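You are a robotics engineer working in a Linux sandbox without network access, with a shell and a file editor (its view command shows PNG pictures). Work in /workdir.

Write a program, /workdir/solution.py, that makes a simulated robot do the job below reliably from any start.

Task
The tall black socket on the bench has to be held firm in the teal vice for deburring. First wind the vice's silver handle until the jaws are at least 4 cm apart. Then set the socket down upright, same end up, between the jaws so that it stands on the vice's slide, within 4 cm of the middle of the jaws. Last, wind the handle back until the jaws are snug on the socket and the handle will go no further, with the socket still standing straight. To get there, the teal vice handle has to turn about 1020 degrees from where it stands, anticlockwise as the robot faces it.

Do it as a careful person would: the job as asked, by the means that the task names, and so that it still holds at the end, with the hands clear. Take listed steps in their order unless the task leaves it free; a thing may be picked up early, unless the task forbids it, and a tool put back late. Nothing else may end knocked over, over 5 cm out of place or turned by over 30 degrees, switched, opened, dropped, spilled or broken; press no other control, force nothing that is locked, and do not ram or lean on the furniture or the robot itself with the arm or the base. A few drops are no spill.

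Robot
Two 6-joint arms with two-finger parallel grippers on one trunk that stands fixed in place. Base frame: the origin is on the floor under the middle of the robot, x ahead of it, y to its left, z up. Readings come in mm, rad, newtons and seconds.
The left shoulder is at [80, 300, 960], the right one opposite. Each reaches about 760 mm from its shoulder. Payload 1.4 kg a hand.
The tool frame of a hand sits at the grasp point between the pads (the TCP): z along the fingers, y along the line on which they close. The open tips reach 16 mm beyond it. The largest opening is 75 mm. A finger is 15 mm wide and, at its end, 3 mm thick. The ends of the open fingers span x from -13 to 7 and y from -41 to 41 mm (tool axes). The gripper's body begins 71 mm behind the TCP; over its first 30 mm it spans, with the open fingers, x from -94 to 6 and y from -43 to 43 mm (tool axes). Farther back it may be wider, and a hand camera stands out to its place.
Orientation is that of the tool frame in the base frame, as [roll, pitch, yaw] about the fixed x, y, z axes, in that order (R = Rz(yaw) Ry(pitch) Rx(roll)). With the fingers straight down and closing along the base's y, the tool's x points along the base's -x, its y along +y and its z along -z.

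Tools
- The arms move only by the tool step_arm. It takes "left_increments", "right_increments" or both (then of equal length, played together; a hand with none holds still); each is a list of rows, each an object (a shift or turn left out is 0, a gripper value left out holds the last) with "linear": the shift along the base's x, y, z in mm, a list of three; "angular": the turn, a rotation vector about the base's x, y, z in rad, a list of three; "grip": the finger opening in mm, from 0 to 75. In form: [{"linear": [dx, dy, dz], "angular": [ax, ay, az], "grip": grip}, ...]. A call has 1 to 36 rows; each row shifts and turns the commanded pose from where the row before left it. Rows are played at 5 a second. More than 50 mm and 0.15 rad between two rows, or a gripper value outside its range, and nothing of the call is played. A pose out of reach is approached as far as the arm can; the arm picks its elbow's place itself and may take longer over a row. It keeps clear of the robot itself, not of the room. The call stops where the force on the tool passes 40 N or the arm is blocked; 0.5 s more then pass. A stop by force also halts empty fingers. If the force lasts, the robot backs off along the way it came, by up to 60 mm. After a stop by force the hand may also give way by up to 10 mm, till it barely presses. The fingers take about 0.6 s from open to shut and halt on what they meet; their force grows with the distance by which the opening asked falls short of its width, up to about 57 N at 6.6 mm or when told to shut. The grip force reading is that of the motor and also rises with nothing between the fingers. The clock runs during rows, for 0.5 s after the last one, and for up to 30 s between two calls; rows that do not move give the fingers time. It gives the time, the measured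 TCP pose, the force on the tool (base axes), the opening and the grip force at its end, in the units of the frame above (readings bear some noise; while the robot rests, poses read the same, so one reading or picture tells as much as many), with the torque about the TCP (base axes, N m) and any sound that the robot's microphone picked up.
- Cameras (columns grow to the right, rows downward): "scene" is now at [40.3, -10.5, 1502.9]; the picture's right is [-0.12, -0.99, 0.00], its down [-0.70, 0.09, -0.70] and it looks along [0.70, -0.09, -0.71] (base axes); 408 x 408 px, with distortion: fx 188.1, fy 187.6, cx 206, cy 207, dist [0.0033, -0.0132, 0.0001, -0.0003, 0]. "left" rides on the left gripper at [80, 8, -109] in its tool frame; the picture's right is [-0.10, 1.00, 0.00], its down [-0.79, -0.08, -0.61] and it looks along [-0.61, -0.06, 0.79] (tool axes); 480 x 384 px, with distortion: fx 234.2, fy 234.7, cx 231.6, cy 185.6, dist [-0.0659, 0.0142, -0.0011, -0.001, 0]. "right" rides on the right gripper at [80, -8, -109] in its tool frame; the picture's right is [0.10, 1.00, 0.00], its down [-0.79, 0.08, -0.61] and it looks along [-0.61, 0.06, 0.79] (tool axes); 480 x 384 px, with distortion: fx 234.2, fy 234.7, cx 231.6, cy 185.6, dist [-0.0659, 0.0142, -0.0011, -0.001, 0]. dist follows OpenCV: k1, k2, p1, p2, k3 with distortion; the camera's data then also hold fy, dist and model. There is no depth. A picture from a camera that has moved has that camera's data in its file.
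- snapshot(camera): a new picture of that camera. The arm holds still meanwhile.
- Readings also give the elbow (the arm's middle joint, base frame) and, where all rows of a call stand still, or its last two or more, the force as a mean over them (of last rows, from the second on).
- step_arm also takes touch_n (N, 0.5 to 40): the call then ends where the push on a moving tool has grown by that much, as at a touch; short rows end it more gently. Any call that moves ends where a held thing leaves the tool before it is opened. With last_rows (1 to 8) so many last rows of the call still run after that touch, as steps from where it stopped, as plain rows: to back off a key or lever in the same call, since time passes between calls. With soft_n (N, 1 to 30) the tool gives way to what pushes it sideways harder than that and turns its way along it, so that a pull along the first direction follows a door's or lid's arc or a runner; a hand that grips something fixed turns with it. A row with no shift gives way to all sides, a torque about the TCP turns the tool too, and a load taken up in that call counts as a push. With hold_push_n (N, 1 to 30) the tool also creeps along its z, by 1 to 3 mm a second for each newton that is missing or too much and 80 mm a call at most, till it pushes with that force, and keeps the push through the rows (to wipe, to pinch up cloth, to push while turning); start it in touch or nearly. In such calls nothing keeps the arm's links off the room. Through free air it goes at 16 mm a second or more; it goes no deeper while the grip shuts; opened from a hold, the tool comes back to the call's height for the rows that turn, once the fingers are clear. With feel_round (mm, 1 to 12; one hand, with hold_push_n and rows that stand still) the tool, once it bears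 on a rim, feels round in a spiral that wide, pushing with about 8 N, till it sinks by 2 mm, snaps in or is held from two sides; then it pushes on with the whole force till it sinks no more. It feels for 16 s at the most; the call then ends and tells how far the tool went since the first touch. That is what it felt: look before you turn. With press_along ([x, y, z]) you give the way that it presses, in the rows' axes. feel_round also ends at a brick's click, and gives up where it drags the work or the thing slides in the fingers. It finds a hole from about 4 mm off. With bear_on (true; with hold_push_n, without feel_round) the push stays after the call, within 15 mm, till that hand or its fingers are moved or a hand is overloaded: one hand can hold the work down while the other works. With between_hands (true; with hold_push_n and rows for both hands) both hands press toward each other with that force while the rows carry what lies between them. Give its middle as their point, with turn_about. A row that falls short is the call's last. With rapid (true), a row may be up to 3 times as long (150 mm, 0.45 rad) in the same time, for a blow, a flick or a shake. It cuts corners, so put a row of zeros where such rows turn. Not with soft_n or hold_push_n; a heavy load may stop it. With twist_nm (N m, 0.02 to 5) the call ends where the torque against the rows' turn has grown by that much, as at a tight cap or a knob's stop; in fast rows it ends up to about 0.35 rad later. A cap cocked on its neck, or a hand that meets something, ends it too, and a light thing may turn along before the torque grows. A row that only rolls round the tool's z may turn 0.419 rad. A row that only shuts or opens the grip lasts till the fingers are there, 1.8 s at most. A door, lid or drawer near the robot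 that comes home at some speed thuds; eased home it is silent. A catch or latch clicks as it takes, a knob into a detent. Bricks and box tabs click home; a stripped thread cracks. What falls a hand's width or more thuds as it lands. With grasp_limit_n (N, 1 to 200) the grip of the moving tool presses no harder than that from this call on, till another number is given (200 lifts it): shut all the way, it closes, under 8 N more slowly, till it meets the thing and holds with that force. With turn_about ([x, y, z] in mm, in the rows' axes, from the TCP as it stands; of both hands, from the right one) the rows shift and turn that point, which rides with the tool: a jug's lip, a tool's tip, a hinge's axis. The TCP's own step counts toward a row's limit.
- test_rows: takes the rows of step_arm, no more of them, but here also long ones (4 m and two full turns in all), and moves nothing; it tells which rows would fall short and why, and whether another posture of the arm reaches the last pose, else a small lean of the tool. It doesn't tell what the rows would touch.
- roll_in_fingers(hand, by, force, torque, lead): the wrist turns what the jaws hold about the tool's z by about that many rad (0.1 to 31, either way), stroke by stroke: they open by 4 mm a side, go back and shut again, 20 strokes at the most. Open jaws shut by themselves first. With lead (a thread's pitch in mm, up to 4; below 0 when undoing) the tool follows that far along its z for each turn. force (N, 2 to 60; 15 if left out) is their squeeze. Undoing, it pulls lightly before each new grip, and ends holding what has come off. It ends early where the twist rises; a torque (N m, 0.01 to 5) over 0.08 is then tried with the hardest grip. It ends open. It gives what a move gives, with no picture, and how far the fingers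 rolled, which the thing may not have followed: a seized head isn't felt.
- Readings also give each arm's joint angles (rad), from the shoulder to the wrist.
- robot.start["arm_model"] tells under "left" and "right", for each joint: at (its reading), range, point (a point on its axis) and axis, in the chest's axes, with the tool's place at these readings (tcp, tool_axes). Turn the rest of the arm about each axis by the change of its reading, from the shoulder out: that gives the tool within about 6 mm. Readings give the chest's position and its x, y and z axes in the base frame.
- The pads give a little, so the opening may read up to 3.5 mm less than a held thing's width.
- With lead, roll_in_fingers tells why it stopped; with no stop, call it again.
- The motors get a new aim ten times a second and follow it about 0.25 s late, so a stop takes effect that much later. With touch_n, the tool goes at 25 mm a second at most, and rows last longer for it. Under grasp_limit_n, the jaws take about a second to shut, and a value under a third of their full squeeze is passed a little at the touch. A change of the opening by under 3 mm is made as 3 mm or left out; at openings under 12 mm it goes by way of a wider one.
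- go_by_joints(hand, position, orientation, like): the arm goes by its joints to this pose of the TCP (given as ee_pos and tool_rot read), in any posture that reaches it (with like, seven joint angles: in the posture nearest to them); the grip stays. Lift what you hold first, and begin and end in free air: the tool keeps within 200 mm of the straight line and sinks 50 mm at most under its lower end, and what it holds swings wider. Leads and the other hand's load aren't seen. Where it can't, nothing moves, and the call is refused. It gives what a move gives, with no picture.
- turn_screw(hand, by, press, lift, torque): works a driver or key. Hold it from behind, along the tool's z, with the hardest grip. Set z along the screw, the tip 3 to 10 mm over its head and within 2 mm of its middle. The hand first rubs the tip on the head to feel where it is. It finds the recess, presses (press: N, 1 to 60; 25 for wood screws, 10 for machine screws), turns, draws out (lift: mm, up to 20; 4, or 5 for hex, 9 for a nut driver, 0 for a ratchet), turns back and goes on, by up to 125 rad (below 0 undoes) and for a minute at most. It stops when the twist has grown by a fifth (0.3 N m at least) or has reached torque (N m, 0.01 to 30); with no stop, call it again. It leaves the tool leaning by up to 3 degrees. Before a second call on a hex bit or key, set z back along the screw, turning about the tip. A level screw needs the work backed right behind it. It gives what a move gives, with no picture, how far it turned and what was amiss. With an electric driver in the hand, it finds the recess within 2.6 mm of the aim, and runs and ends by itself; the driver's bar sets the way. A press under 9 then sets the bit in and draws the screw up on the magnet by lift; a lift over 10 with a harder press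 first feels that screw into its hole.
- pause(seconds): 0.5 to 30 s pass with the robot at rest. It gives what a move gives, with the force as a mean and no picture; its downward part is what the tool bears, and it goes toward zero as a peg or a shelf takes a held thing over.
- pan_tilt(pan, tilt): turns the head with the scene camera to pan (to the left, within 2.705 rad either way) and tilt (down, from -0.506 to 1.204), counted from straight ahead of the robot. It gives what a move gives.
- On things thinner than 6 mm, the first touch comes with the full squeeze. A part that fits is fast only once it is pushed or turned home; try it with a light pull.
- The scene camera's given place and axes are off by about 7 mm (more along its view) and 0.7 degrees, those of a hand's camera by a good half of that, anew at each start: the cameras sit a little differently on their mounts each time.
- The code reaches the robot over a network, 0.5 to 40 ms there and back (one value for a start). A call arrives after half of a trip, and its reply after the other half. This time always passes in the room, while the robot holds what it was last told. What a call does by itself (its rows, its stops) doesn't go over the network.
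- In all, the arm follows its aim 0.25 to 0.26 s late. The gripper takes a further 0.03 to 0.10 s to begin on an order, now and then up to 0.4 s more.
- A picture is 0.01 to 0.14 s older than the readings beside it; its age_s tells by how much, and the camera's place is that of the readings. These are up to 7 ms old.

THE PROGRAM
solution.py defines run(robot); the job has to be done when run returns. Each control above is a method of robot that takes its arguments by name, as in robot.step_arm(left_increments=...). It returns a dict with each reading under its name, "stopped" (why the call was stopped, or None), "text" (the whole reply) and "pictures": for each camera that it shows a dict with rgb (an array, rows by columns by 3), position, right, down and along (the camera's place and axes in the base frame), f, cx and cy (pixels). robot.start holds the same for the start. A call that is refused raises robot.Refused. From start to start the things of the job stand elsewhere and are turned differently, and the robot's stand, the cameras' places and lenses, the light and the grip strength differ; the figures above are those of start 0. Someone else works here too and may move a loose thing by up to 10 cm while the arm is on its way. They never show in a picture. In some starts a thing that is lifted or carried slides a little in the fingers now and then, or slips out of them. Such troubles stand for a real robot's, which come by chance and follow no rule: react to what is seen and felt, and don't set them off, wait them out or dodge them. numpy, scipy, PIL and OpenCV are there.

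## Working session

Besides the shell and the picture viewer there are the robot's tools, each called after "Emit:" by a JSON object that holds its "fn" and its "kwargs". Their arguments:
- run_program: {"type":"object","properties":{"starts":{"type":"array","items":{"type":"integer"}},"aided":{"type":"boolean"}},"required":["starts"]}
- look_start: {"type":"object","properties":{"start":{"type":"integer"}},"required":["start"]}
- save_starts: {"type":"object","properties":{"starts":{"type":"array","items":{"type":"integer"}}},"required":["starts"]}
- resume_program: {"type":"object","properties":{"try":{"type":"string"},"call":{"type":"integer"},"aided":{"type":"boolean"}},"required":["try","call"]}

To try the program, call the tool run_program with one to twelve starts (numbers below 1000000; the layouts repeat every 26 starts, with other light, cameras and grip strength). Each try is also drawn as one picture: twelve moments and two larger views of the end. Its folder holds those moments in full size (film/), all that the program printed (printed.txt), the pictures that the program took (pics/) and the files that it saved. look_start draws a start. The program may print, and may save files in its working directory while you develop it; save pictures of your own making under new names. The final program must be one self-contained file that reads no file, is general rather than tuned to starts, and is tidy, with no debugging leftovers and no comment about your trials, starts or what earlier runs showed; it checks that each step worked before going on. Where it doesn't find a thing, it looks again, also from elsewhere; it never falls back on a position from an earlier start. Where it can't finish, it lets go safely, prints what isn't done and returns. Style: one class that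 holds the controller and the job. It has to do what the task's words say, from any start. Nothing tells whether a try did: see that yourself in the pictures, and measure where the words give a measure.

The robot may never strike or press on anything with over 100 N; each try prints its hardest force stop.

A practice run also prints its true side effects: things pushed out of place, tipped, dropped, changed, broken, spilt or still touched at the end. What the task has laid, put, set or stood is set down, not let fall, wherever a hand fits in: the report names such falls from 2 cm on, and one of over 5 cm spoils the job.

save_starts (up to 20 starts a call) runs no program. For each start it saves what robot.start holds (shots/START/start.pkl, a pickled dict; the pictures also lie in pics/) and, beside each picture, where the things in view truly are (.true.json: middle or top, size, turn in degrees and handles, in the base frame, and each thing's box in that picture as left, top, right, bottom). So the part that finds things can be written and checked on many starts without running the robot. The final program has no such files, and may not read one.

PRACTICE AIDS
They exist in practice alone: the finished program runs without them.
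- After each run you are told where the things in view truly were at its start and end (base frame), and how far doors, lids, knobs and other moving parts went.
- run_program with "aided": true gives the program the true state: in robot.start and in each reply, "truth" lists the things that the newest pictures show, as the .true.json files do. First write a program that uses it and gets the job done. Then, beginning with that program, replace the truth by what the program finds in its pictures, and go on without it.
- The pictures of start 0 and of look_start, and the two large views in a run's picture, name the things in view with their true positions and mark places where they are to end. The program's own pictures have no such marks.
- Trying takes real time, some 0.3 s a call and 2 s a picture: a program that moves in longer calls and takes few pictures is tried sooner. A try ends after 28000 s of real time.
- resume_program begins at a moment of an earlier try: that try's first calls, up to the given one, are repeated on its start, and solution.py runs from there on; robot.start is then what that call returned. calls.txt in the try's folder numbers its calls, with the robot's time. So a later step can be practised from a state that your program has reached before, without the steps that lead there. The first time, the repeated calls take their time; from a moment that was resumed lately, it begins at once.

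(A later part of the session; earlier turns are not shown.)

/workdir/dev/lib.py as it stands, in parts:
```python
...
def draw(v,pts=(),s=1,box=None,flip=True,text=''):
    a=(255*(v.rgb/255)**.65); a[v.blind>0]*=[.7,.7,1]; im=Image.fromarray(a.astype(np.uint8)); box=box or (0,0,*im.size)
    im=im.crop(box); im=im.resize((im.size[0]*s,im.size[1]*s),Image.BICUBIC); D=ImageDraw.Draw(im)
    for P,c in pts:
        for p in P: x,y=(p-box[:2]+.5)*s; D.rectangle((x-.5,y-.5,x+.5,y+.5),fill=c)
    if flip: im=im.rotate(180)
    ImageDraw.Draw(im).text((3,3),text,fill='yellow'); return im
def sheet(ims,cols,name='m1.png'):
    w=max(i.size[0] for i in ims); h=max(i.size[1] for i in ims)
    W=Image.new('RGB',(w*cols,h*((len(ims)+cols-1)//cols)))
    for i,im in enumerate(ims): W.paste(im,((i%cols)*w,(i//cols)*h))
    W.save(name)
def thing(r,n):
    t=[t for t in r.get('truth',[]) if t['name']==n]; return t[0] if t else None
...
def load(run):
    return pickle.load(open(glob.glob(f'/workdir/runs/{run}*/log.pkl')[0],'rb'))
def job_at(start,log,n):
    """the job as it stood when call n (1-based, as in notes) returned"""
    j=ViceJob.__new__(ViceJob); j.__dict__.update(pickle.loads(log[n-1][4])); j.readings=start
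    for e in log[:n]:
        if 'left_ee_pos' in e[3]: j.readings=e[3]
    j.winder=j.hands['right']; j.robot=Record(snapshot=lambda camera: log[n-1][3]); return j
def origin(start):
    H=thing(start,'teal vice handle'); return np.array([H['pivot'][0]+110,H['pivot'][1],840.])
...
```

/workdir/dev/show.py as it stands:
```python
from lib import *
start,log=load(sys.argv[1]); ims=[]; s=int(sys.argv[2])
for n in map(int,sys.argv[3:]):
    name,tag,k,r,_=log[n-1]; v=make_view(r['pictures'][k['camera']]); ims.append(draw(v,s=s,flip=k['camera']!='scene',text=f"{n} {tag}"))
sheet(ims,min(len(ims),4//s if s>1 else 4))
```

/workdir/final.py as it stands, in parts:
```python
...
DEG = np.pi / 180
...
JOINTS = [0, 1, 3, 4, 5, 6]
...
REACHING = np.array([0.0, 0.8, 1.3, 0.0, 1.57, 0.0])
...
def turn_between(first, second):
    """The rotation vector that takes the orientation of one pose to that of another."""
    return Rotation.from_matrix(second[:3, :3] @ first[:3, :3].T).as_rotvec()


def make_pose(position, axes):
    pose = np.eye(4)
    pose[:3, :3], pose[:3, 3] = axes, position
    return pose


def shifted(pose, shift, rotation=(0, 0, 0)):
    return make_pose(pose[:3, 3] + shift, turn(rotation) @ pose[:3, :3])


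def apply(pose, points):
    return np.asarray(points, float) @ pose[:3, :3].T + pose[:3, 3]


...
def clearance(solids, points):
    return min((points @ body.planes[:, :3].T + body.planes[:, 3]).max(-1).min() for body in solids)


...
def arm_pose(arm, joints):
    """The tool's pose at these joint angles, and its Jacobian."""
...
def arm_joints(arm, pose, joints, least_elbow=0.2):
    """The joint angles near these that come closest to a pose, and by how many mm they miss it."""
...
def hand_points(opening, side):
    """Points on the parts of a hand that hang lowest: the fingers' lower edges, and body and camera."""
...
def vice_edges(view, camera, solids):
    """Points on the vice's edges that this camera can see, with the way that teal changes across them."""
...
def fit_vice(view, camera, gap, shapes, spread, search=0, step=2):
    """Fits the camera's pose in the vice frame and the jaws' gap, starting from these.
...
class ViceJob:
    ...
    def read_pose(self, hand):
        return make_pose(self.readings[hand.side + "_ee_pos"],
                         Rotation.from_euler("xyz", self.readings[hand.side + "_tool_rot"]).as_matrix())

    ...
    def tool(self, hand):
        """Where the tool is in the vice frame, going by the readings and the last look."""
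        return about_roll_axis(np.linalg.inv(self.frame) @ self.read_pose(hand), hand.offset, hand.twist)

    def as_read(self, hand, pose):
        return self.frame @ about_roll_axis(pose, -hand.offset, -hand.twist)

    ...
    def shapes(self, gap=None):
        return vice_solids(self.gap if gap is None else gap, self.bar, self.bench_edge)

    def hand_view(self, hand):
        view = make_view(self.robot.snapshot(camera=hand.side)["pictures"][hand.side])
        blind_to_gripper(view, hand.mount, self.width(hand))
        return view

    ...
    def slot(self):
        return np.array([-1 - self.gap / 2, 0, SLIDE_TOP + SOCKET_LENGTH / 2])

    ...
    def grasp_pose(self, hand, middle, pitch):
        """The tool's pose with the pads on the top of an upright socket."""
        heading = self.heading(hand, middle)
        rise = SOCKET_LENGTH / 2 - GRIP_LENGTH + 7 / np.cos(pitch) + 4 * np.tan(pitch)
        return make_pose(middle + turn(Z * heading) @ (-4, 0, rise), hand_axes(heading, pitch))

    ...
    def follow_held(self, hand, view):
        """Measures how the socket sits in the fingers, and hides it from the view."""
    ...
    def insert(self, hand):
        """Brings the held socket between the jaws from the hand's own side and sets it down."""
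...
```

Emit:
{"fn": "run_program", "kwargs": {"starts": [0,2], "aided": true}}

```text
start 0: the program ran to its end; ended at 189 s after 109 calls; force stops 0; side effects: none; picture: runs/011_start0/film.png
truly, at the start (base frame, mm): teal vice handle middle [633.0, 70.0, 915.0], turned to 1620.0 degrees (shut 0.0, open 2880.0); impact socket middle [710.0, -150.0, 877.0], turned -90.0 degrees; teal vice jaws top [729.0, 70.0, 937.0], turned -90.0 degrees; socket middle [700.0, 251.0, 859.0], turned -90.0 degrees; teal vice jaw middle [722.0, 70.0, 930.0], slid to 27.0 (shut 0.0, open 48.0)
truly, at the end (base frame, mm): teal vice handle middle [633.0, 70.0, 915.0], turned to 1620.0 degrees (shut 0.0, open 2880.0); impact socket middle [710.0, -150.0, 877.0], turned -90.0 degrees; teal vice jaw middle [722.0, 70.0, 930.0], slid to 27.0 (shut 0.0, open 48.0); socket middle [700.0, 251.0, 859.0], turned -90.0 degrees
truly, parts that move: teal vice handle turns from 0 (shut) to 2880 (open) degrees: 1620 at the start, 1620 to 1620 on the way, 1620 at the end; teal vice jaw slides from 0 (shut) to 48 (open) mm: 27 at the start, 27 to 27 on the way, 27 at the end
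3 1 60:36/9 10:11/8 10:4/14 -60:-35/-11 -10:-11/-10 -10:-8/-12 30:11/7 10:1/15 -30:-4/-11 -10:-13/-8 40:23/9 -40:-25/-5
3 3 60:56/-1 10:9/0 10:5/5 -60:-40/-16 -10:-13/-12 -10:-19/-4 30:16/11 10:11/9 -30:-18/-3 -10:-4/-9 40:19/12 -40:-16/-12
3 8 60:39/9 10:15/5 10:6/9 -60:-40/-12 -10:-11/-10 -10:-13/-7 30:22/1 10:9/2 -30:-16/-11 -10:-19/-2 40:46/-9 -40:-34/-15
2 1 60:47/10 10:12/8 10:10/8 -60:-43/-9 -10:-10/-10 -10:-6/-13 30:9/8 10:14/4 -30:-20/-6 -10:-9/-7 40:33/0 -40:-23/-17
2 3 60:42/0 10:10/1 10:10/0 -60:-47/-13 -10:-16/-7 -10:-4/-13 30:15/2 10:9/3 -30:-11/-15 -10:-17/-8 40:25/7 -40:-23/-10
2 8 60:50/-0 10:10/-0 10:6/3 -60:-44/-13 -10:-13/-9 -10:-10/-9 30:24/-4 10:2/5 -30:-21/-4 -10:-5/-9 40:21/9 -40:-26/-5
1 1 60:50/14 10:10/14 10:11/13 -60:-40/-7 -10:-11/-6 -10:-13/-4 30:10/16 10:12/15 -30:-10/-5 -10:-9/-6 40:21/13 -40:-16/-11
1 3 60:43/6 10:4/12 10:8/14 -60:-41/-5 -10:-11/-4 -10:-7/-6 30:12/12 10:10/12 -30:-10/-8 -10:-8/-10 40:17/13 -40:-21/-6
1 8 60:42/13 10:10/13 10:14/8 -60:-44/-7 -10:-10/-7 -10:-9/-8 30:12/9 10:10/10 -30:-14/-6 -10:-7/-9 40:20/11 -40:-23/-6

start 2: the program ran to its end; ended at 190 s after 109 calls; force stops 0; side effects: none; picture: runs/011_start2/film.png
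truly, at the start (base frame, mm): teal vice handle middle [533.0, 70.0, 915.0], turned to 1620.0 degrees (shut 0.0, open 2880.0); impact socket middle [610.0, -150.0, 877.0], turned -90.0 degrees; teal vice jaws top [630.0, 70.0, 937.0], turned -90.0 degrees; socket middle [600.0, 251.0, 859.0], turned -90.0 degrees; teal vice jaw middle [622.0, 70.0, 930.0], slid to 27.0 (shut 0.0, open 48.0)
truly, at the end (base frame, mm): teal vice handle middle [533.0, 70.0, 915.0], turned to 1620.0 degrees (shut 0.0, open 2880.0); impact socket middle [610.0, -150.0, 877.0], turned -90.0 degrees; teal vice jaws top [630.0, 70.0, 937.0], turned -90.0 degrees; socket middle [600.0, 251.0, 859.0], turned -90.0 degrees; teal vice jaw middle [622.0, 70.0, 930.0], slid to 27.0 (shut 0.0, open 48.0)
truly, parts that move: teal vice handle turns from 0 (shut) to 2880 (open) degrees: 1620 at the start, 1620 to 1620 on the way, 1620 at the end; teal vice jaw slides from 0 (shut) to 48 (open) mm: 27 at the start, 27 to 27 on the way, 27 at the end
3 1 60:47/3 10:15/-2 10:5/4 -60:-48/-8 -10:-12/-6 -10:-10/-6 30:16/8 10:3/15 -30:-12/-3 -10:-3/-10 40:22/8 -40:-24/-8
3 3 60:41/10 10:13/7 10:14/3 -60:-44/-13 -10:-17/-6 -10:-2/-14 30:4/12 10:15/7 -30:-11/-12 -10:-21/-2 40:26/12 -40:-18/-10
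3 8 60:35/15 10:20/4 10:5/10 -60:-36/-15 -10:-13/-12 -10:-14/-8 30:17/5 10:8/7 -30:-13/-10 -10:-16/-4 40:34/2 -40:-26/-12
2 1 60:59/1 10:7/3 10:8/5 -60:-50/-5 -10:-6/-9 -10:-7/-12 30:9/9 10:16/3 -30:-16/-10 -10:-12/-8 40:22/9 -40:-20/-11
2 3 60:42/8 10:16/1 10:7/5 -60:-49/-7 -10:-4/-12 -10:-18/-5 30:24/2 10:3/8 -30:-9/-13 -10:-13/-9 40:22/9 -40:-21/-10
2 8 60:42/8 10:15/3 10:10/3 -60:-50/-7 -10:-10/-7 -10:-10/-6 30:15/8 10:11/7 -30:-19/-3 -10:-2/-11 40:25/4 -40:-29/-7
1 1 60:51/12 10:8/14 10:10/14 -60:-39/-6 -10:-8/-9 -10:-12/-7 30:10/13 10:13/10 -30:-9/-11 -10:-15/-5 40:26/9 -40:-21/-10
1 3 60:39/11 10:9/13 10:9/13 -60:-38/-8 -10:-11/-8 -10:-9/-8 30:9/13 10:9/14 -30:-4/-12 -10:-13/-9 40:20/11 -40:-21/-8
1 8 60:39/14 10:14/10 10:6/14 -60:-36/-10 -10:-9/-11 -10:-10/-11 30:12/7 10:8/9 -30:-10/-12 -10:-11/-11 40:20/9 -40:-19/-12
```

```bash
cd /workdir && ls runs/010_start0/film runs/011_start0/film && python3 - <<'EOF'
import sys; sys.path.insert(0,'dev')
from lib import *
start,log=load('010_start0')
for n in list(range(144,162)):
    name,tag,k,r,st=log[n-1]
    if name=='step_arm': print(n,r['left_contact_force'],r['left_wrist_torque'],r['left_ee_pos'],np.degrees(r['left_tool_rot']).round(1), r['left_elbow'])
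print(log[150][3]['text'])
EOF
python3 dev/show.py 010_start0 1 141 146 155 162
```

```text
runs/010_start0/film:
00_0s.png
01_25s.png
02_58s.png
03_89s.png
04_119s.png
05_152s.png
06_182s.png
07_220s.png
08_272s.png
09_329s.png
10_409s.png
11_458s.png

runs/011_start0/film:
00_0s.png
01_17s.png
02_29s.png
03_45s.png
04_60s.png
05_71s.png
06_88s.png
07_99s.png
08_122s.png
09_145s.png
10_164s.png
11_189s.png
144 [-1.0, -0.7, -2.3] [0.01, 0.01, 0.0] [725.6, 156.7, 1006.3] [-177.8   68.4  166. ] [278.2, 257.8, 1130.1]
145 [-9.1, 2.2, -4.2] [0.01, -0.06, -0.07] [725.2, 115.5, 1005.5] [-178.    68.3  165.8] [282.8, 239.0, 1117.8]
147 [-9.3, 1.9, -4.7] [-0.03, -0.03, 0.04] [724.5, 113.5, 1009.4] [-178.4   66.7  164. ] [288.9, 238.1, 1110.2]
148 [6.1, -3.0, -2.0] [0.04, 0.06, 0.03] [725.4, 115.6, 1004.4] [-178.1   66.7  164.3] [289.1, 239.1, 1111.0]
149 [4.6, -1.4, -3.4] [-0.03, -0.01, -0.02] [724.7, 117.7, 1007.5] [-178.9   66.6  164. ] [288.1, 238.9, 1110.8]
150 [-5.1, 0.2, -4.5] [-0.01, -0.12, 0.05] [725.2, 115.3, 1012.4] [-178.7   67.2  163.8] [288.1, 238.9, 1110.8]
151 [-11.5, 3.9, -0.8] [-0.03, -0.15, -0.02] [715.2, 75.6, 1009.2] [-178.7   63.8  164.5] [301.3, 215.0, 1079.1]
152 [-6.2, 3.1, 3.8] [-0.04, -0.14, 0.15] [716.4, 74.4, 1007.4] [-179.6   64.3  163.6] [300.1, 216.0, 1081.9]
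153 [-5.1, 1.1, 4.9] [0.01, -0.18, 0.12] [714.9, 73.5, 1008.3] [-179.2   63.8  164. ] [302.1, 214.0, 1077.2]
154 [-9.5, 3.8, 4.4] [0.01, -0.17, 0.18] [716.1, 73.8, 1006.3] [179.8  64.2 162.9] [300.1, 214.8, 1082.0]
156 [-7.4, 3.0, 4.4] [0.01, -0.29, 0.14] [718.2, 74.5, 1005.2] [-179.3   65.2  164.1] [296.9, 217.0, 1087.9]
157 [-8.8, 3.6, 11.3] [0.02, -0.4, 0.24] [719.3, 75.2, 1001.5] [179.9  65.3 163.6] [294.8, 217.0, 1089.8]
158 [-7.9, 3.0, 9.6] [0.11, -0.08, 0.31] [718.1, 72.5, 1001.7] [-179.3   65.4  164.1] [295.1, 215.9, 1089.9]
159 [-16.1, 6.2, 6.8] [0.11, -0.21, 0.35] [717.3, 70.2, 1001.9] [-179.3   65.4  164.1] [294.8, 214.8, 1090.1]
160 [-0.1, 0.0, 3.6] [0.1, -0.04, 0.2] [714.3, 70.8, 1005.7] [-179.1   64.   163.7] [299.0, 214.0, 1082.1]
161 [3.6, -0.6, 0.5] [-0.01, 0.05, 0.03] [624.2, 98.9, 1027.7] [-177.6   67.7  163.7] [195.1, 251.0, 1192.9]
time_s: 260.1
left_ee_pos: [715.2, 75.6, 1009.2]
left_tool_rot: [-3.119, 1.113, 2.871]
left_contact_force: [-11.5, 3.9, -0.8]
left_mean force: [-13.79, 4.73, -2.09]
left_wrist_torque: [-0.03, -0.15, -0.02]
left_grip_width: 33.3
left_grip_force: 53.2
left_joint angles: [0.337, 1.103, 0.0, 0.401, 0.524, 1.607, 0.03]
left_elbow: [301.3, 215.0, 1079.1]
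right_ee_pos: [328.9, -447.2, 1039.0]
right_tool_rot: [-3.133, 0.44, 2.644]
right_contact_force: [-0.6, 1.2, -0.5]
right_mean force: [-1.03, 0.85, -1.2]
right_wrist_torque: [-0.02, -0.08, -0.04]
right_grip_width: 44.2
right_grip_force: 0.1
right_joint angles: [-0.496, -0.087, 0.0, 1.691, 1.098, 1.58, 0.002]
right_elbow: [57.1, -298.9, 1223.1]
left joints allow a turn about the tool's z of: [2.094, -1.92]
chest position: [-0.1, 0.1, 960.0]
chest axes: [[1.0, 0.0, 0.0002], [0.0, 1.0, -0.0001], [-0.0002, 0.0001, 1.0]]
head pan, tilt: [-0.122, 0.789]
```

View /workdir/m1.png

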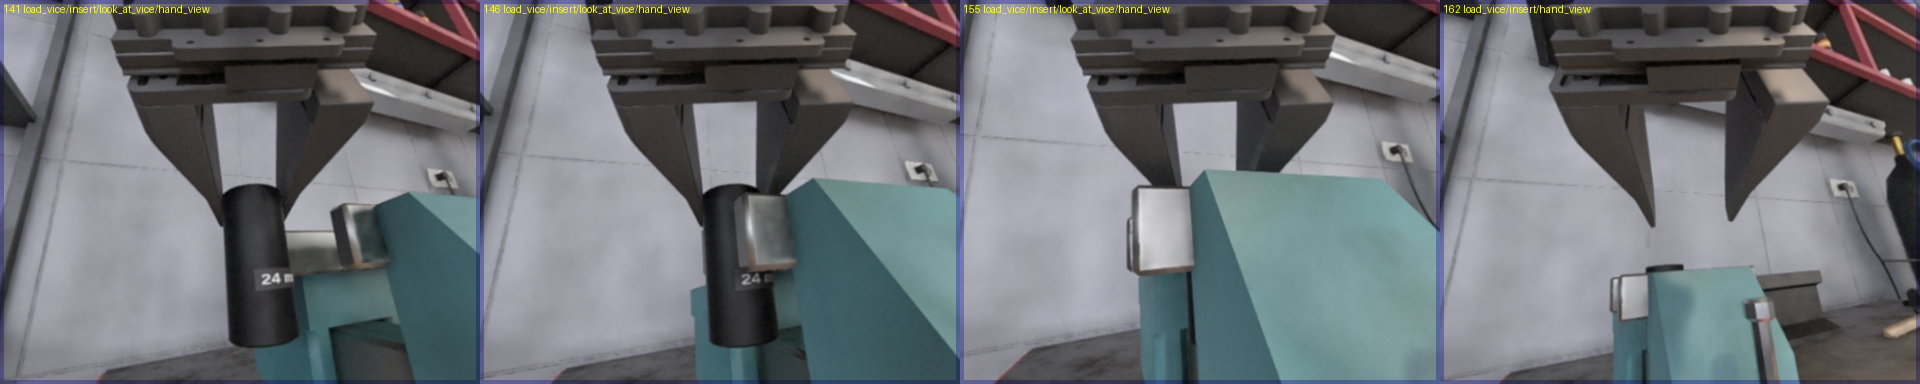

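```bash
cd /workdir && cat > dev/k2.py <<'EOF'
from lib import *
start,log=load('010_start0'); O=origin(start); ims=[]
for n in (136,141,146,155,162):
    for doubt in (4,8,14):
        j=job_at(start,log,n); h=j.hands['left']; before=j.tool(h)
        view=j.hand_view(h)
        if h.held: j.follow_held(h,view)
        fit=fit_vice(view,before@h.mount,j.gap,j.shapes,[doubt]*3+[doubt/250]*3+[0.3],search=5*doubt*(doubt>5))
        T=fit.camera@np.linalg.inv(h.mount); read=shifted(j.read_pose(h),-O)
        print(n,doubt,f'{fit.share:.2f}',fit.count,'tool',T[:3,3],'true-read',T[:3,3]-read[:3,3],np.degrees(turn_between(read,T)),'S',apply(T,h.held.middle) if h.held else '',np.array(thing(log[n-1][3],'impact socket')['centre'])-O)
    e=vice_edges(view,fit.camera,j.shapes(fit.gap)); ims.append(draw(view,[(e.pixels,'red')],s=1,text=str(n)))
sheet(ims,3)
print(thing(log[154][3],'impact socket'))
EOF
python3 dev/k2.py
```

```text
136 4 0.65 286 tool [-28.24 119.33 177.9 ] true-read [-11.54  -0.77  12.1 ] [-0.11 -3.09 -2.01] S [-22.33 117.89 146.62] [-23. 120. 147.]
136 8 0.65 284 tool [-28.23 119.21 177.97] true-read [-11.53  -0.89  12.17] [-0.09 -3.11 -1.99] S [-22.31 117.78 146.68] [-23. 120. 147.]
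136 14 0.65 284 tool [-28.24 119.25 177.94] true-read [-11.54  -0.85  12.14] [-0.1  -3.11 -2.  ] S [-22.33 117.81 146.66] [-23. 120. 147.]
141 4 0.77 211 tool [-29.64  95.92 174.13] true-read [-11.84   4.02  10.23] [-0.58 -2.68 -2.51] S [-24.04  93.68 142.84] [-24.  92. 145.]
141 8 0.77 211 tool [-29.72  96.05 174.08] true-read [-11.92   4.15  10.18] [-0.59 -2.69 -2.55] S [-24.11  93.81 142.79] [-24.  92. 145.]
141 14 0.77 211 tool [-29.74  96.08 174.07] true-read [-11.94   4.18  10.17] [-0.59 -2.7  -2.56] S [-24.13  93.84 142.78] [-24.  92. 145.]
146 4 0.58 201 tool [-29.05  49.05 171.84] true-read [-11.25   3.55   6.34] [-0.91 -3.48 -1.26] S [-23.37  47.06 140.56] [-21.  49. 143.]
146 8 0.89 196 tool [-25.06  50.17 173.27] true-read [-7.26  4.67  7.77] [-0.58 -2.92 -2.2 ] S [-19.7   48.29 141.92] [-21.  49. 143.]
146 14 0.89 196 tool [-25.06  50.17 173.27] true-read [-7.26  4.67  7.77] [-0.58 -2.92 -2.2 ] S [-19.7   48.29 141.92] [-21.  49. 143.]
155 4 0.42 211 tool [-35.88   7.35 169.73] true-read [-8.98  3.55  3.43] [ 0.29 -3.38  1.47] S [-32.27   7.24 138.08] [-21.  15. 138.]
155 8 0.87 209 tool [-22.33  15.   168.84] true-read [ 4.57 11.2   2.54] [-0.88 -2.19 -1.09] S [-19.39  14.12 137.13] [-21.  15. 138.]
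155 14 0.88 208 tool [-22.27  14.99 168.75] true-read [ 4.63 11.19  2.45] [-0.88 -2.08 -1.08] S [-19.39  14.12 137.04] [-21.  15. 138.]
162 4 0.83 237 tool [-128.6    28.87  199.03] true-read [-9.8  -0.03 11.33] [-0.86 -3.79 -2.16] S  [-31.  17. 134.]
162 8 0.83 236 tool [-128.32   28.8   199.24] true-read [-9.52 -0.1  11.54] [-0.8  -3.61 -2.18] S  [-31.  17. 134.]
162 14 0.83 236 tool [-128.21   28.77  199.33] true-read [-9.41 -0.13 11.63] [-0.77 -3.52 -2.19] S  [-31.  17. 134.]
{'name': 'impact socket', 'centre': [722.0, 85.0, 978.0], 'size': [35.0, 35.0, 75.0], 'yaw': -63.0, 'tilt': 5, 'foot_top_z': [938.0, 1017.0]}
```

View /workdir/m1.png

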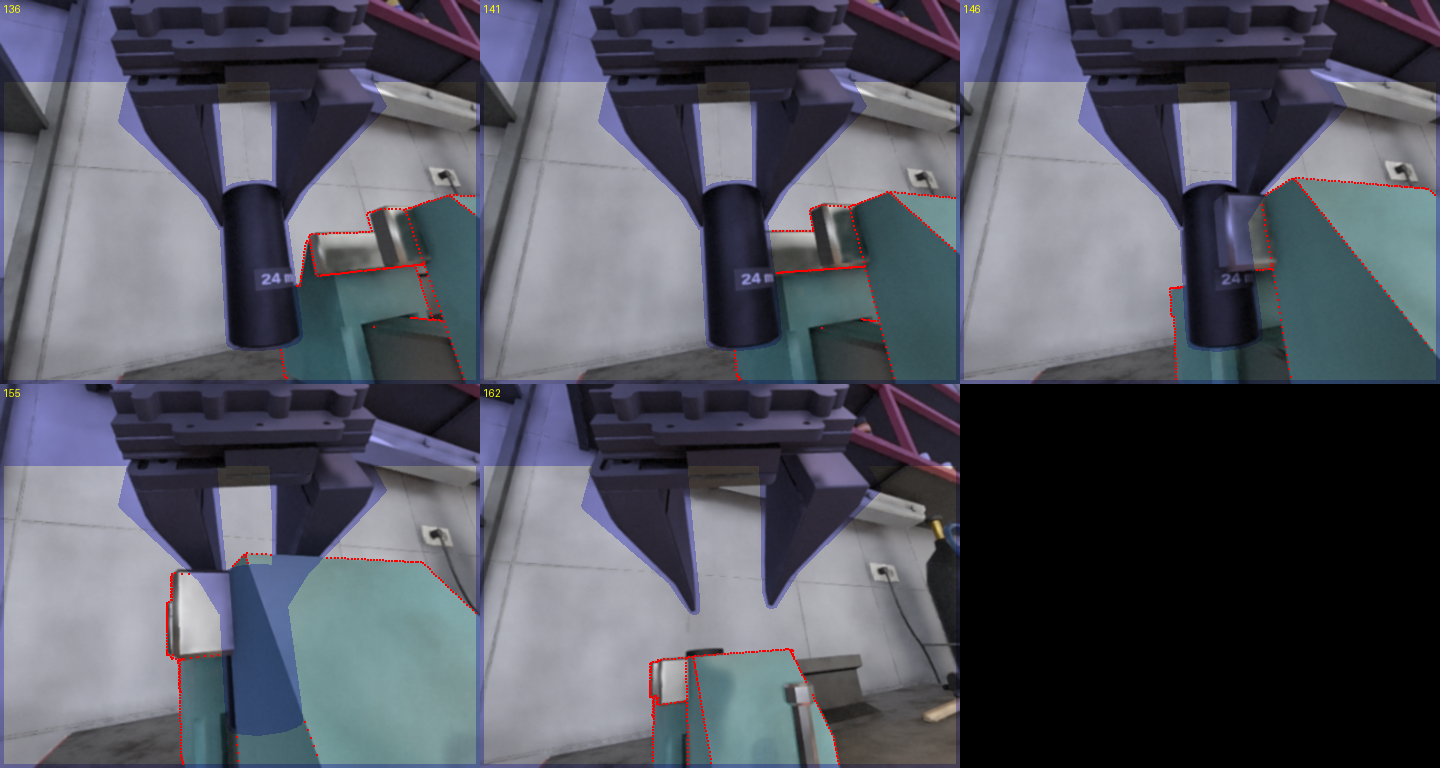

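```bash
cd /workdir && cat > dev/k3.py <<'EOF'
from lib import *
for run,side in (('010_start0','left'),('010_start2','right')):
  start,log=load(run); O=origin(start)
  for n,(name,tag,k,r,st) in enumerate(log,1):
    if name=='step_arm' and side+'_increments' in k and 'load_vice' in tag:
        j=job_at(start,log,n); h=j.hands[side]
        raw=np.array(r[side+'_joint angles'])[JOINTS]; F=arm_pose(h.arm,raw)[0]; P=j.read_pose(h); S=thing(r,'impact socket')
        s=''
        if h.held and S: s=np.array(S['centre'])-apply(P,np.array([28,0,15.2 if side=='left' else 14.4]))
        if h.held or n>155: print(n,raw,'FK-read',(F-P)[:3,3].round(1),np.degrees(turn_between(P,F)).round(1),'S-read',np.round(s,1) if len(s) else '',r[side+'_contact_force'])
EOF
python3 dev/k3.py
```

```text
132 [ 0.55  1.11  0.91 -0.09  1.6   0.04] FK-read [ 0.3 -0.   0.8] [-0.  -0.1 -0. ] S-read [-9.8  0.7 11.7] [1.6, -0.4, -4.2]
133 [0.55 1.09 0.85 0.   1.6  0.04] FK-read [0.5 0.5 0.9] [-0.1 -0.1  0. ] S-read [-8.1  0.8  9.3] [-1.2, -0.1, -6.1]
134 [0.13 0.8  1.07 0.09 1.62 0.01] FK-read [0.1 0.1 1.3] [ 0.  -0.1  0. ] S-read [-10.7  -0.2  12.5] [-7.6, 1.5, -3.6]
135 [ 0.13  0.83  1.01  0.09  1.42 -0.05] FK-read [-0.2 -0.4 -1.1] [ 0.1  0.1 -0.1] S-read [-10.5   1.3  12.7] [-8.6, 0.4, -5.1]
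137 [ 0.18  0.86  0.96  0.12  1.46 -0.02] FK-read [ 0.2  0.7 -0.2] [ 0. -0. -0.] S-read [-10.5   3.   11.9] [-7.6, 2.0, -4.3]
138 [ 0.18  0.85  0.96  0.12  1.46 -0.02] FK-read [-0.2  0.2  0.2] [ 0. -0. -0.] S-read [-10.3   2.   11.9] [-5.8, 1.3, -4.0]
139 [ 0.18  0.86  0.95  0.14  1.47 -0.02] FK-read [-0.1 -0.1 -0.1] [-0.   0.   0.1] S-read [-10.2   1.6  12.3] [-6.6, 1.2, -3.5]
140 [ 0.18  0.85  0.97  0.11  1.46 -0.02] FK-read [0.  0.3 0.6] [ 0. -0.  0.] S-read [-10.1   2.   12.7] [1.2, -0.2, -1.3]
142 [ 0.19  0.87  0.92  0.17  1.49 -0.02] FK-read [0.  0.  0.4] [-0. -0.  0.] S-read [-9.2  3.5 10.9] [-1.8, 1.5, -3.4]
143 [ 0.19  0.87  0.92  0.16  1.49 -0.02] FK-read [ 0.2 -0.3  0. ] [ 0. -0. -0.] S-read [-9.1  3.8 11.8] [-0.3, -0.3, 0.1]
144 [ 0.19  0.87  0.92  0.16  1.48 -0.02] FK-read [0.2 0.1 0.1] [-0.  -0.   0.1] S-read [-9.2  2.8 11.3] [-1.0, -0.7, -2.3]
145 [0.27 0.93 0.82 0.2  1.55 0.01] FK-read [-0.   0.5 -0.9] [-0.  0. -0.] S-read [-6.7  4.9  9.1] [-9.1, 2.2, -4.2]
147 [ 0.26  0.96  0.71  0.3   1.53 -0.01] FK-read [ 0.  -0.2 -0.2] [-0.  -0.  -0.1] S-read [-4.1  3.7  6.3] [-9.3, 1.9, -4.7]
148 [ 0.26  0.96  0.73  0.28  1.52 -0.01] FK-read [ 0.  -0.2  0.7] [-0.  -0.1  0.1] S-read [-5.   2.7  7.3] [6.1, -3.0, -2.0]
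149 [ 0.26  0.96  0.72  0.3   1.53 -0.01] FK-read [ 0.2  0.7 -0.3] [ 0.1  0.1 -0. ] S-read [-4.4  3.4  6.2] [4.6, -1.4, -3.4]
150 [ 0.26  0.96  0.71  0.3   1.53 -0.01] FK-read [ 0.  -0.4  0.3] [ 0.1 -0.  -0. ] S-read [-4.1  4.9  6.3] [-5.1, 0.2, -4.5]
151 [0.34 1.1  0.4  0.52 1.61 0.03] FK-read [-0.3  0.   0.6] [-0.1 -0.  -0. ] S-read [ 5.7 11.1  0.6] [-11.5, 3.9, -0.8]
152 [0.34 1.09 0.45 0.49 1.61 0.02] FK-read [-0.2  0.4 -0.2] [ 0.   0.1 -0. ] S-read [ 4.1 12.1  2.4] [-6.2, 3.1, 3.8]
153 [0.34 1.11 0.38 0.53 1.61 0.03] FK-read [-0.1 -0.3  0.1] [-0.   0.  -0.1] S-read [ 5.9 12.   1.5] [-5.1, 1.1, 4.9]
154 [0.34 1.09 0.44 0.49 1.61 0.02] FK-read [0.2 0.7 0.4] [-0.  -0.   0.1] S-read [ 4.5 11.6  3.5] [-9.5, 3.8, 4.4]
156 [0.34 1.06 0.52 0.43 1.61 0.03] FK-read [-0.1 -0.2  0.7] [-0.   0.  -0.1] S-read [ 2.9 11.2  3.6] [-7.4, 3.0, 4.4]
157 [0.34 1.06 0.55 0.4  1.62 0.02] FK-read [-0.2  0.1 -0.9] [-0.   0.1 -0. ] S-read [ 1.7 10.4  7.3] [-8.8, 3.6, 11.3]
158 [0.34 1.05 0.55 0.39 1.62 0.03] FK-read [ 0.4 -0.   0.1] [ 0.  -0.  -0.1] S-read [-0.1 13.3  5.1] [-7.9, 3.0, 9.6]
159 [0.35 1.05 0.55 0.4  1.62 0.03] FK-read [-0.  -0.3 -0.4] [-0.   0.1  0. ] S-read [ 0.7 15.6  4.9] [-16.1, 6.2, 6.8]
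160 [0.35 1.09 0.45 0.49 1.61 0.03] FK-read [-0.3 -0.6  0. ] [0.1 0.  0. ] S-read  [-0.1, 0.0, 3.6]
161 [0.34 0.49 1.46 0.02 1.58 0.02] FK-read [0.5 0.4 0.2] [-0.  -0.   0.1] S-read  [3.6, -0.6, 0.5]
163 [ 0.17  0.15  2.12 -0.23  1.39 -0.08] FK-read [0.4 0.1 0.6] [ 0. -0.  0.] S-read  [3.1, -0.4, -0.3]
101 [ 0.27  0.56  1.84 -0.43  1.56 -0.02] FK-read [ 0.  -0.5 -0.6] [-0.   0.  -0.1] S-read [-6.2 -0.4  1.7] [0.9, 0.3, -4.1]
102 [ 0.27  0.52  1.8  -0.35  1.56 -0.02] FK-read [ 0.1  0.3 -0.1] [ 0.  -0.   0.1] S-read [-6.7  1.   1. ] [0.0, 0.0, -5.5]
103 [ 0.38  0.51  1.45  0.04  1.59 -0.01] FK-read [-0.1  0.7 -0.2] [-0.1 -0.   0. ] S-read [-5.5 -1.4  1. ] [-8.9, -4.2, -5.2]
104 [ 0.38  0.56  1.36  0.08  1.38 -0.1 ] FK-read [ 0.3 -0.   0.3] [-0. -0. -0.] S-read [-5.  -2.3  0.8] [-6.1, -2.6, -4.6]
106 [ 0.43  0.64  1.23  0.13  1.43 -0.08] FK-read [ 0.3 -0.   0.2] [-0.1 -0.  -0. ] S-read [-5.3 -1.8  0.5] [-7.5, -4.0, -4.9]
107 [ 0.43  0.64  1.24  0.14  1.44 -0.07] FK-read [ 0.5 -0.3  0.5] [ 0. -0. -0.] S-read [-4.7 -2.2 -0.5] [9.7, 4.7, -1.3]
108 [ 0.43  0.64  1.24  0.13  1.42 -0.07] FK-read [0.3 0.3 0.1] [ 0.  -0.   0.1] S-read [-4.8 -1.9 -1.2] [3.8, 2.2, -3.3]
109 [ 0.43  0.64  1.24  0.12  1.43 -0.07] FK-read [ 0.2  0.3 -0.3] [0.  0.1 0. ] S-read [-5.4 -1.4 -1. ] [-0.4, -0.6, -6.2]
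111 [ 0.43  0.64  1.2   0.17  1.42 -0.07] FK-read [-0.  -0.5 -1. ] [-0.1  0.2 -0.1] S-read [-5.9 -0.8 -0.1] [-11.9, -5.8, -6.0]
112 [ 0.43  0.65  1.2   0.17  1.43 -0.07] FK-read [ 0.3 -0.2  0.1] [ 0.  -0.1 -0. ] S-read [-6.  -0.6 -0. ] [-2.0, -0.8, -2.5]
113 [ 0.5   0.74  1.06  0.21  1.49 -0.04] FK-read [ 0.3 -0.  -0.5] [-0.  -0.  -0.1] S-read [-5.5 -1.  -0.6] [-8.7, -5.3, -5.3]
115 [ 0.5   0.74  1.05  0.22  1.48 -0.04] FK-read [-0.1  0.1 -0.1] [-0.   0.   0.1] S-read [-5.4 -1.4 -0.7] [-5.7, -3.1, -3.5]
116 [ 0.5   0.75  1.03  0.24  1.49 -0.04] FK-read [ 0.3  0.1 -0.5] [-0. -0. -0.] S-read [-6.   0.7 -0.7] [-7.7, -3.2, -5.0]
117 [ 0.58  0.89  0.79  0.35  1.56 -0.01] FK-read [-0.1 -0.   0.6] [ 0.1 -0.  -0. ] S-read [-5.1 -1.1 -1.2] [-6.9, -6.2, -4.8]
118 [0.58 0.9  0.78 0.35 1.56 0.  ] FK-read [ 0.7 -0.3 -0.1] [ 0.  -0.  -0.1] S-read [-4.7 -1.3 -1.3] [-7.3, -5.2, -5.3]
119 [ 0.58  0.9   0.76  0.35  1.56 -0.01] FK-read [ 0.3 -0.5 -0.2] [0.1 0.1 0. ] S-read [-4.5 -0.7 -1.4] [-2.4, -2.2, -5.5]
120 [ 0.58  0.9   0.76  0.35  1.55 -0.01] FK-read [ 0.6 -0.5  0.3] [ 0.1 -0.   0. ] S-read [-4.1 -1.4 -1.1] [4.3, 2.3, -2.2]
122 [0.58 0.88 0.84 0.28 1.56 0.  ] FK-read [ 0.3 -0.2 -0.1] [-0. -0. -0.] S-read [-6.1 -0.  -1.7] [6.0, 4.2, 0.2]
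123 [0.58 0.89 0.82 0.32 1.56 0.  ] FK-read [0.4 0.  0.6] [ 0.1 -0.  -0.1] S-read [-4.9  0.   1.1] [-6.7, -5.4, -0.4]
124 [0.58 0.89 0.82 0.32 1.55 0.01] FK-read [ 0.1  0.3 -0.5] [-0.  -0.1  0.1] S-read [-5.5 -2.5 -3.1] [-0.4, 0.4, 0.1]
125 [0.58 0.88 0.83 0.31 1.55 0.01] FK-read [ 0.   0.3 -0.2] [-0.  0. -0.] S-read [-5.3 -3.4 -3.3] [2.8, 1.1, 3.0]
```

```bash
cd /workdir && cat dev/p1.py; cat > dev/p2.py <<'EOF'
from lib import *
start,log=load('010_start0'); j=job_at(start,log,112)
for h in j.hands.values(): h.offset=np.zeros(3); h.twist=np.zeros(3)
print(j.hands['right'].arm.points, j.hands['right'].arm.limits)
for hx,hy in ((633,70),(633,20),(583,-30),(583,20),(583,70),(583,120),(533,20),(533,70),(533,120),(533,170)):
    j.frame=make_pose((hx+110,hy,840),np.eye(3)); s=f'{hx},{hy:4d} '
    for side in ('right','left'):
        h=j.hands[side]; s+=f' {side}:'
        for p in (0,6,12,18,24):
            q,m=arm_joints(h.arm,j.as_read(h,j.grasp_pose(h,j.slot()+9*Z,p*DEG)),REACHING,0.2); s+=f' {q[2]:.2f}' if m<.5 else '  -  '
        s+=' pick'
        for p in (6,24):
            q,m=arm_joints(h.arm,j.as_read(h,j.grasp_pose(h,np.array([-33,-220,37.5]),p*DEG)),REACHING,0.2); s+=f' {q[2]:.2f}' if m<.5 else '  -  '
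    print(s)
h=j.hands['right']; j.frame=make_pose((743,70,840),np.eye(3))
for x in (-72,-50,-33,-10,20,60):
    print(x,[f"{clearance(j.shapes(),apply(j.grasp_pose(h,np.array([x,-220,37.5]),p*DEG),hand_points(75,-1)[1])):.0f}" for p in (0,3,6,9,12,15,18,21,24)])
print('slot',[f"{clearance(j.shapes(),apply(j.grasp_pose(h,j.slot(),p*DEG),hand_points(75,-1)[1])):.0f}" for p in (0,3,6,9,12,15,18,21,24)])
EOF
python3 dev/p2.py
```

```text
from lib import *
exec(open('src/d_job.py').read())
for s in (0,4,23,6,10,12,3,2,11,5):
    st=pickle.load(open(f'shots/{s}/start.pkl','rb')); j=ViceJob(Record(start=st))
    T=json.load(open(glob.glob(f'shots/{s}/pics/*scene.true.json')[0]))['things']; H=[t for t in T if t['name']=='teal vice handle'][0]['pivot']; O=np.array([H[0]+110,H[1],840])
    j.frame=make_pose(O,np.eye(3)); j.gap=46.5; j.bench_edge=-105; j.bar=0; t=time.time()
    h,p,spot=j.plan(np.array([-33,-220,37.5])); out=f'{s} {H[:2]} {h.side} {p/DEG:.0f} {spot} {time.time()-t:.1f}s'
    if spot is not None: h,p,spot=j.plan(spot); out+=f' then {h.side} {p/DEG:.0f} {spot}'
    print(out)
    R,L=j.hands['right'],j.hands['left']
    for n,h,P in(('stand',R,j.bar_pose(0,55)),('in',R,j.bar_pose(1.57,4)),('ovR',R,make_pose((-230,-130,125),hand_axes(130/340,24*DEG))),('ovL',L,make_pose((-230,130,125),hand_axes(-130/340,24*DEG)))):
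        q,e=arm_joints(h.arm,j.as_read(h,P),REACHING); print('     ',n,q,'%.1f'%e)
for h in (R,L): print(arm_pose(h.arm,PARKED)[0][:3])
[[  60.1 -300.   919.1]
 [  80.1 -300.1  960. ]
 [ 199.4 -300.6 1195.5]
 [ 441.4 -301.8 1124.1]
 [ 480.7 -302.  1050.1]
 [ 441.1 -301.5 1014.8]] [[-2.58  3.02]
 [-1.54  2.06]
 [ 0.03  3.05]
 [-1.54  1.54]
 [ 0.03  3.11]
 [-2.06  2.06]]
633,  70  right: 0.74 0.51  -    -    -   pick 1.55 1.27 left: 1.31 1.22 1.09 0.89 0.56 pick  -    -  
633,  20  right: 1.02 0.89 0.68  -    -   pick 1.61 1.34 left: 1.17 1.06 0.90 0.64  -   pick  -    -  
583, -30  right: 1.53 1.45 1.34 1.19 0.99 pick 1.92 1.69 left: 1.35 1.26 1.13 0.95 0.67 pick  -    -  
583,  20  right: 1.38 1.30 1.17 1.00 0.74 pick 1.89 1.66 left: 1.50 1.42 1.31 1.16 0.95 pick  -    -  
583,  70  right: 1.20 1.10 0.94 0.70  -   pick 1.84 1.60 left: 1.62 1.54 1.44 1.30 1.13 pick 0.86  -  
583, 120  right: 0.94 0.80 0.53  -    -   pick 1.76 1.51 left: 1.71 1.64 1.54 1.41 1.25 pick 1.16 0.70
533,  20  right: 1.66 1.59 1.48 1.35 1.18 pick 2.14 1.92 left: 1.77 1.69 1.60 1.47 1.32 pick 0.94  -  
533,  70  right: 1.50 1.42 1.31 1.16 0.95 pick 2.08 1.87 left: 1.88 1.80 1.71 1.59 1.45 pick 1.25 0.85
533, 120  right: 1.30 1.21 1.07 0.88 0.54 pick 2.01 1.79 left: 1.96 1.89 1.80 1.69 1.55 pick 1.47 1.16
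533, 170  right: 1.04 0.92 0.72  -    -   pick 1.91 1.68 left: 2.03 1.96 1.87 1.76 1.63 pick 1.65 1.38
-72 ['54', '57', '60', '63', '66', '68', '70', '71', '73']
-50 ['33', '36', '39', '42', '44', '46', '48', '50', '51']
-33 ['16', '19', '22', '25', '27', '29', '33', '39', '45']
-10 ['-7', '-2', '2', '6', '10', '13', '17', '19', '22']
20 ['-28', '-22', '-16', '-11', '-5', '2', '8', '15', '22']
60 ['-28', '-22', '-16', '-11', '-5', '2', '8', '15', '22']
slot ['5', '7', '9', '10', '12', '13', '15', '19', '23']
```

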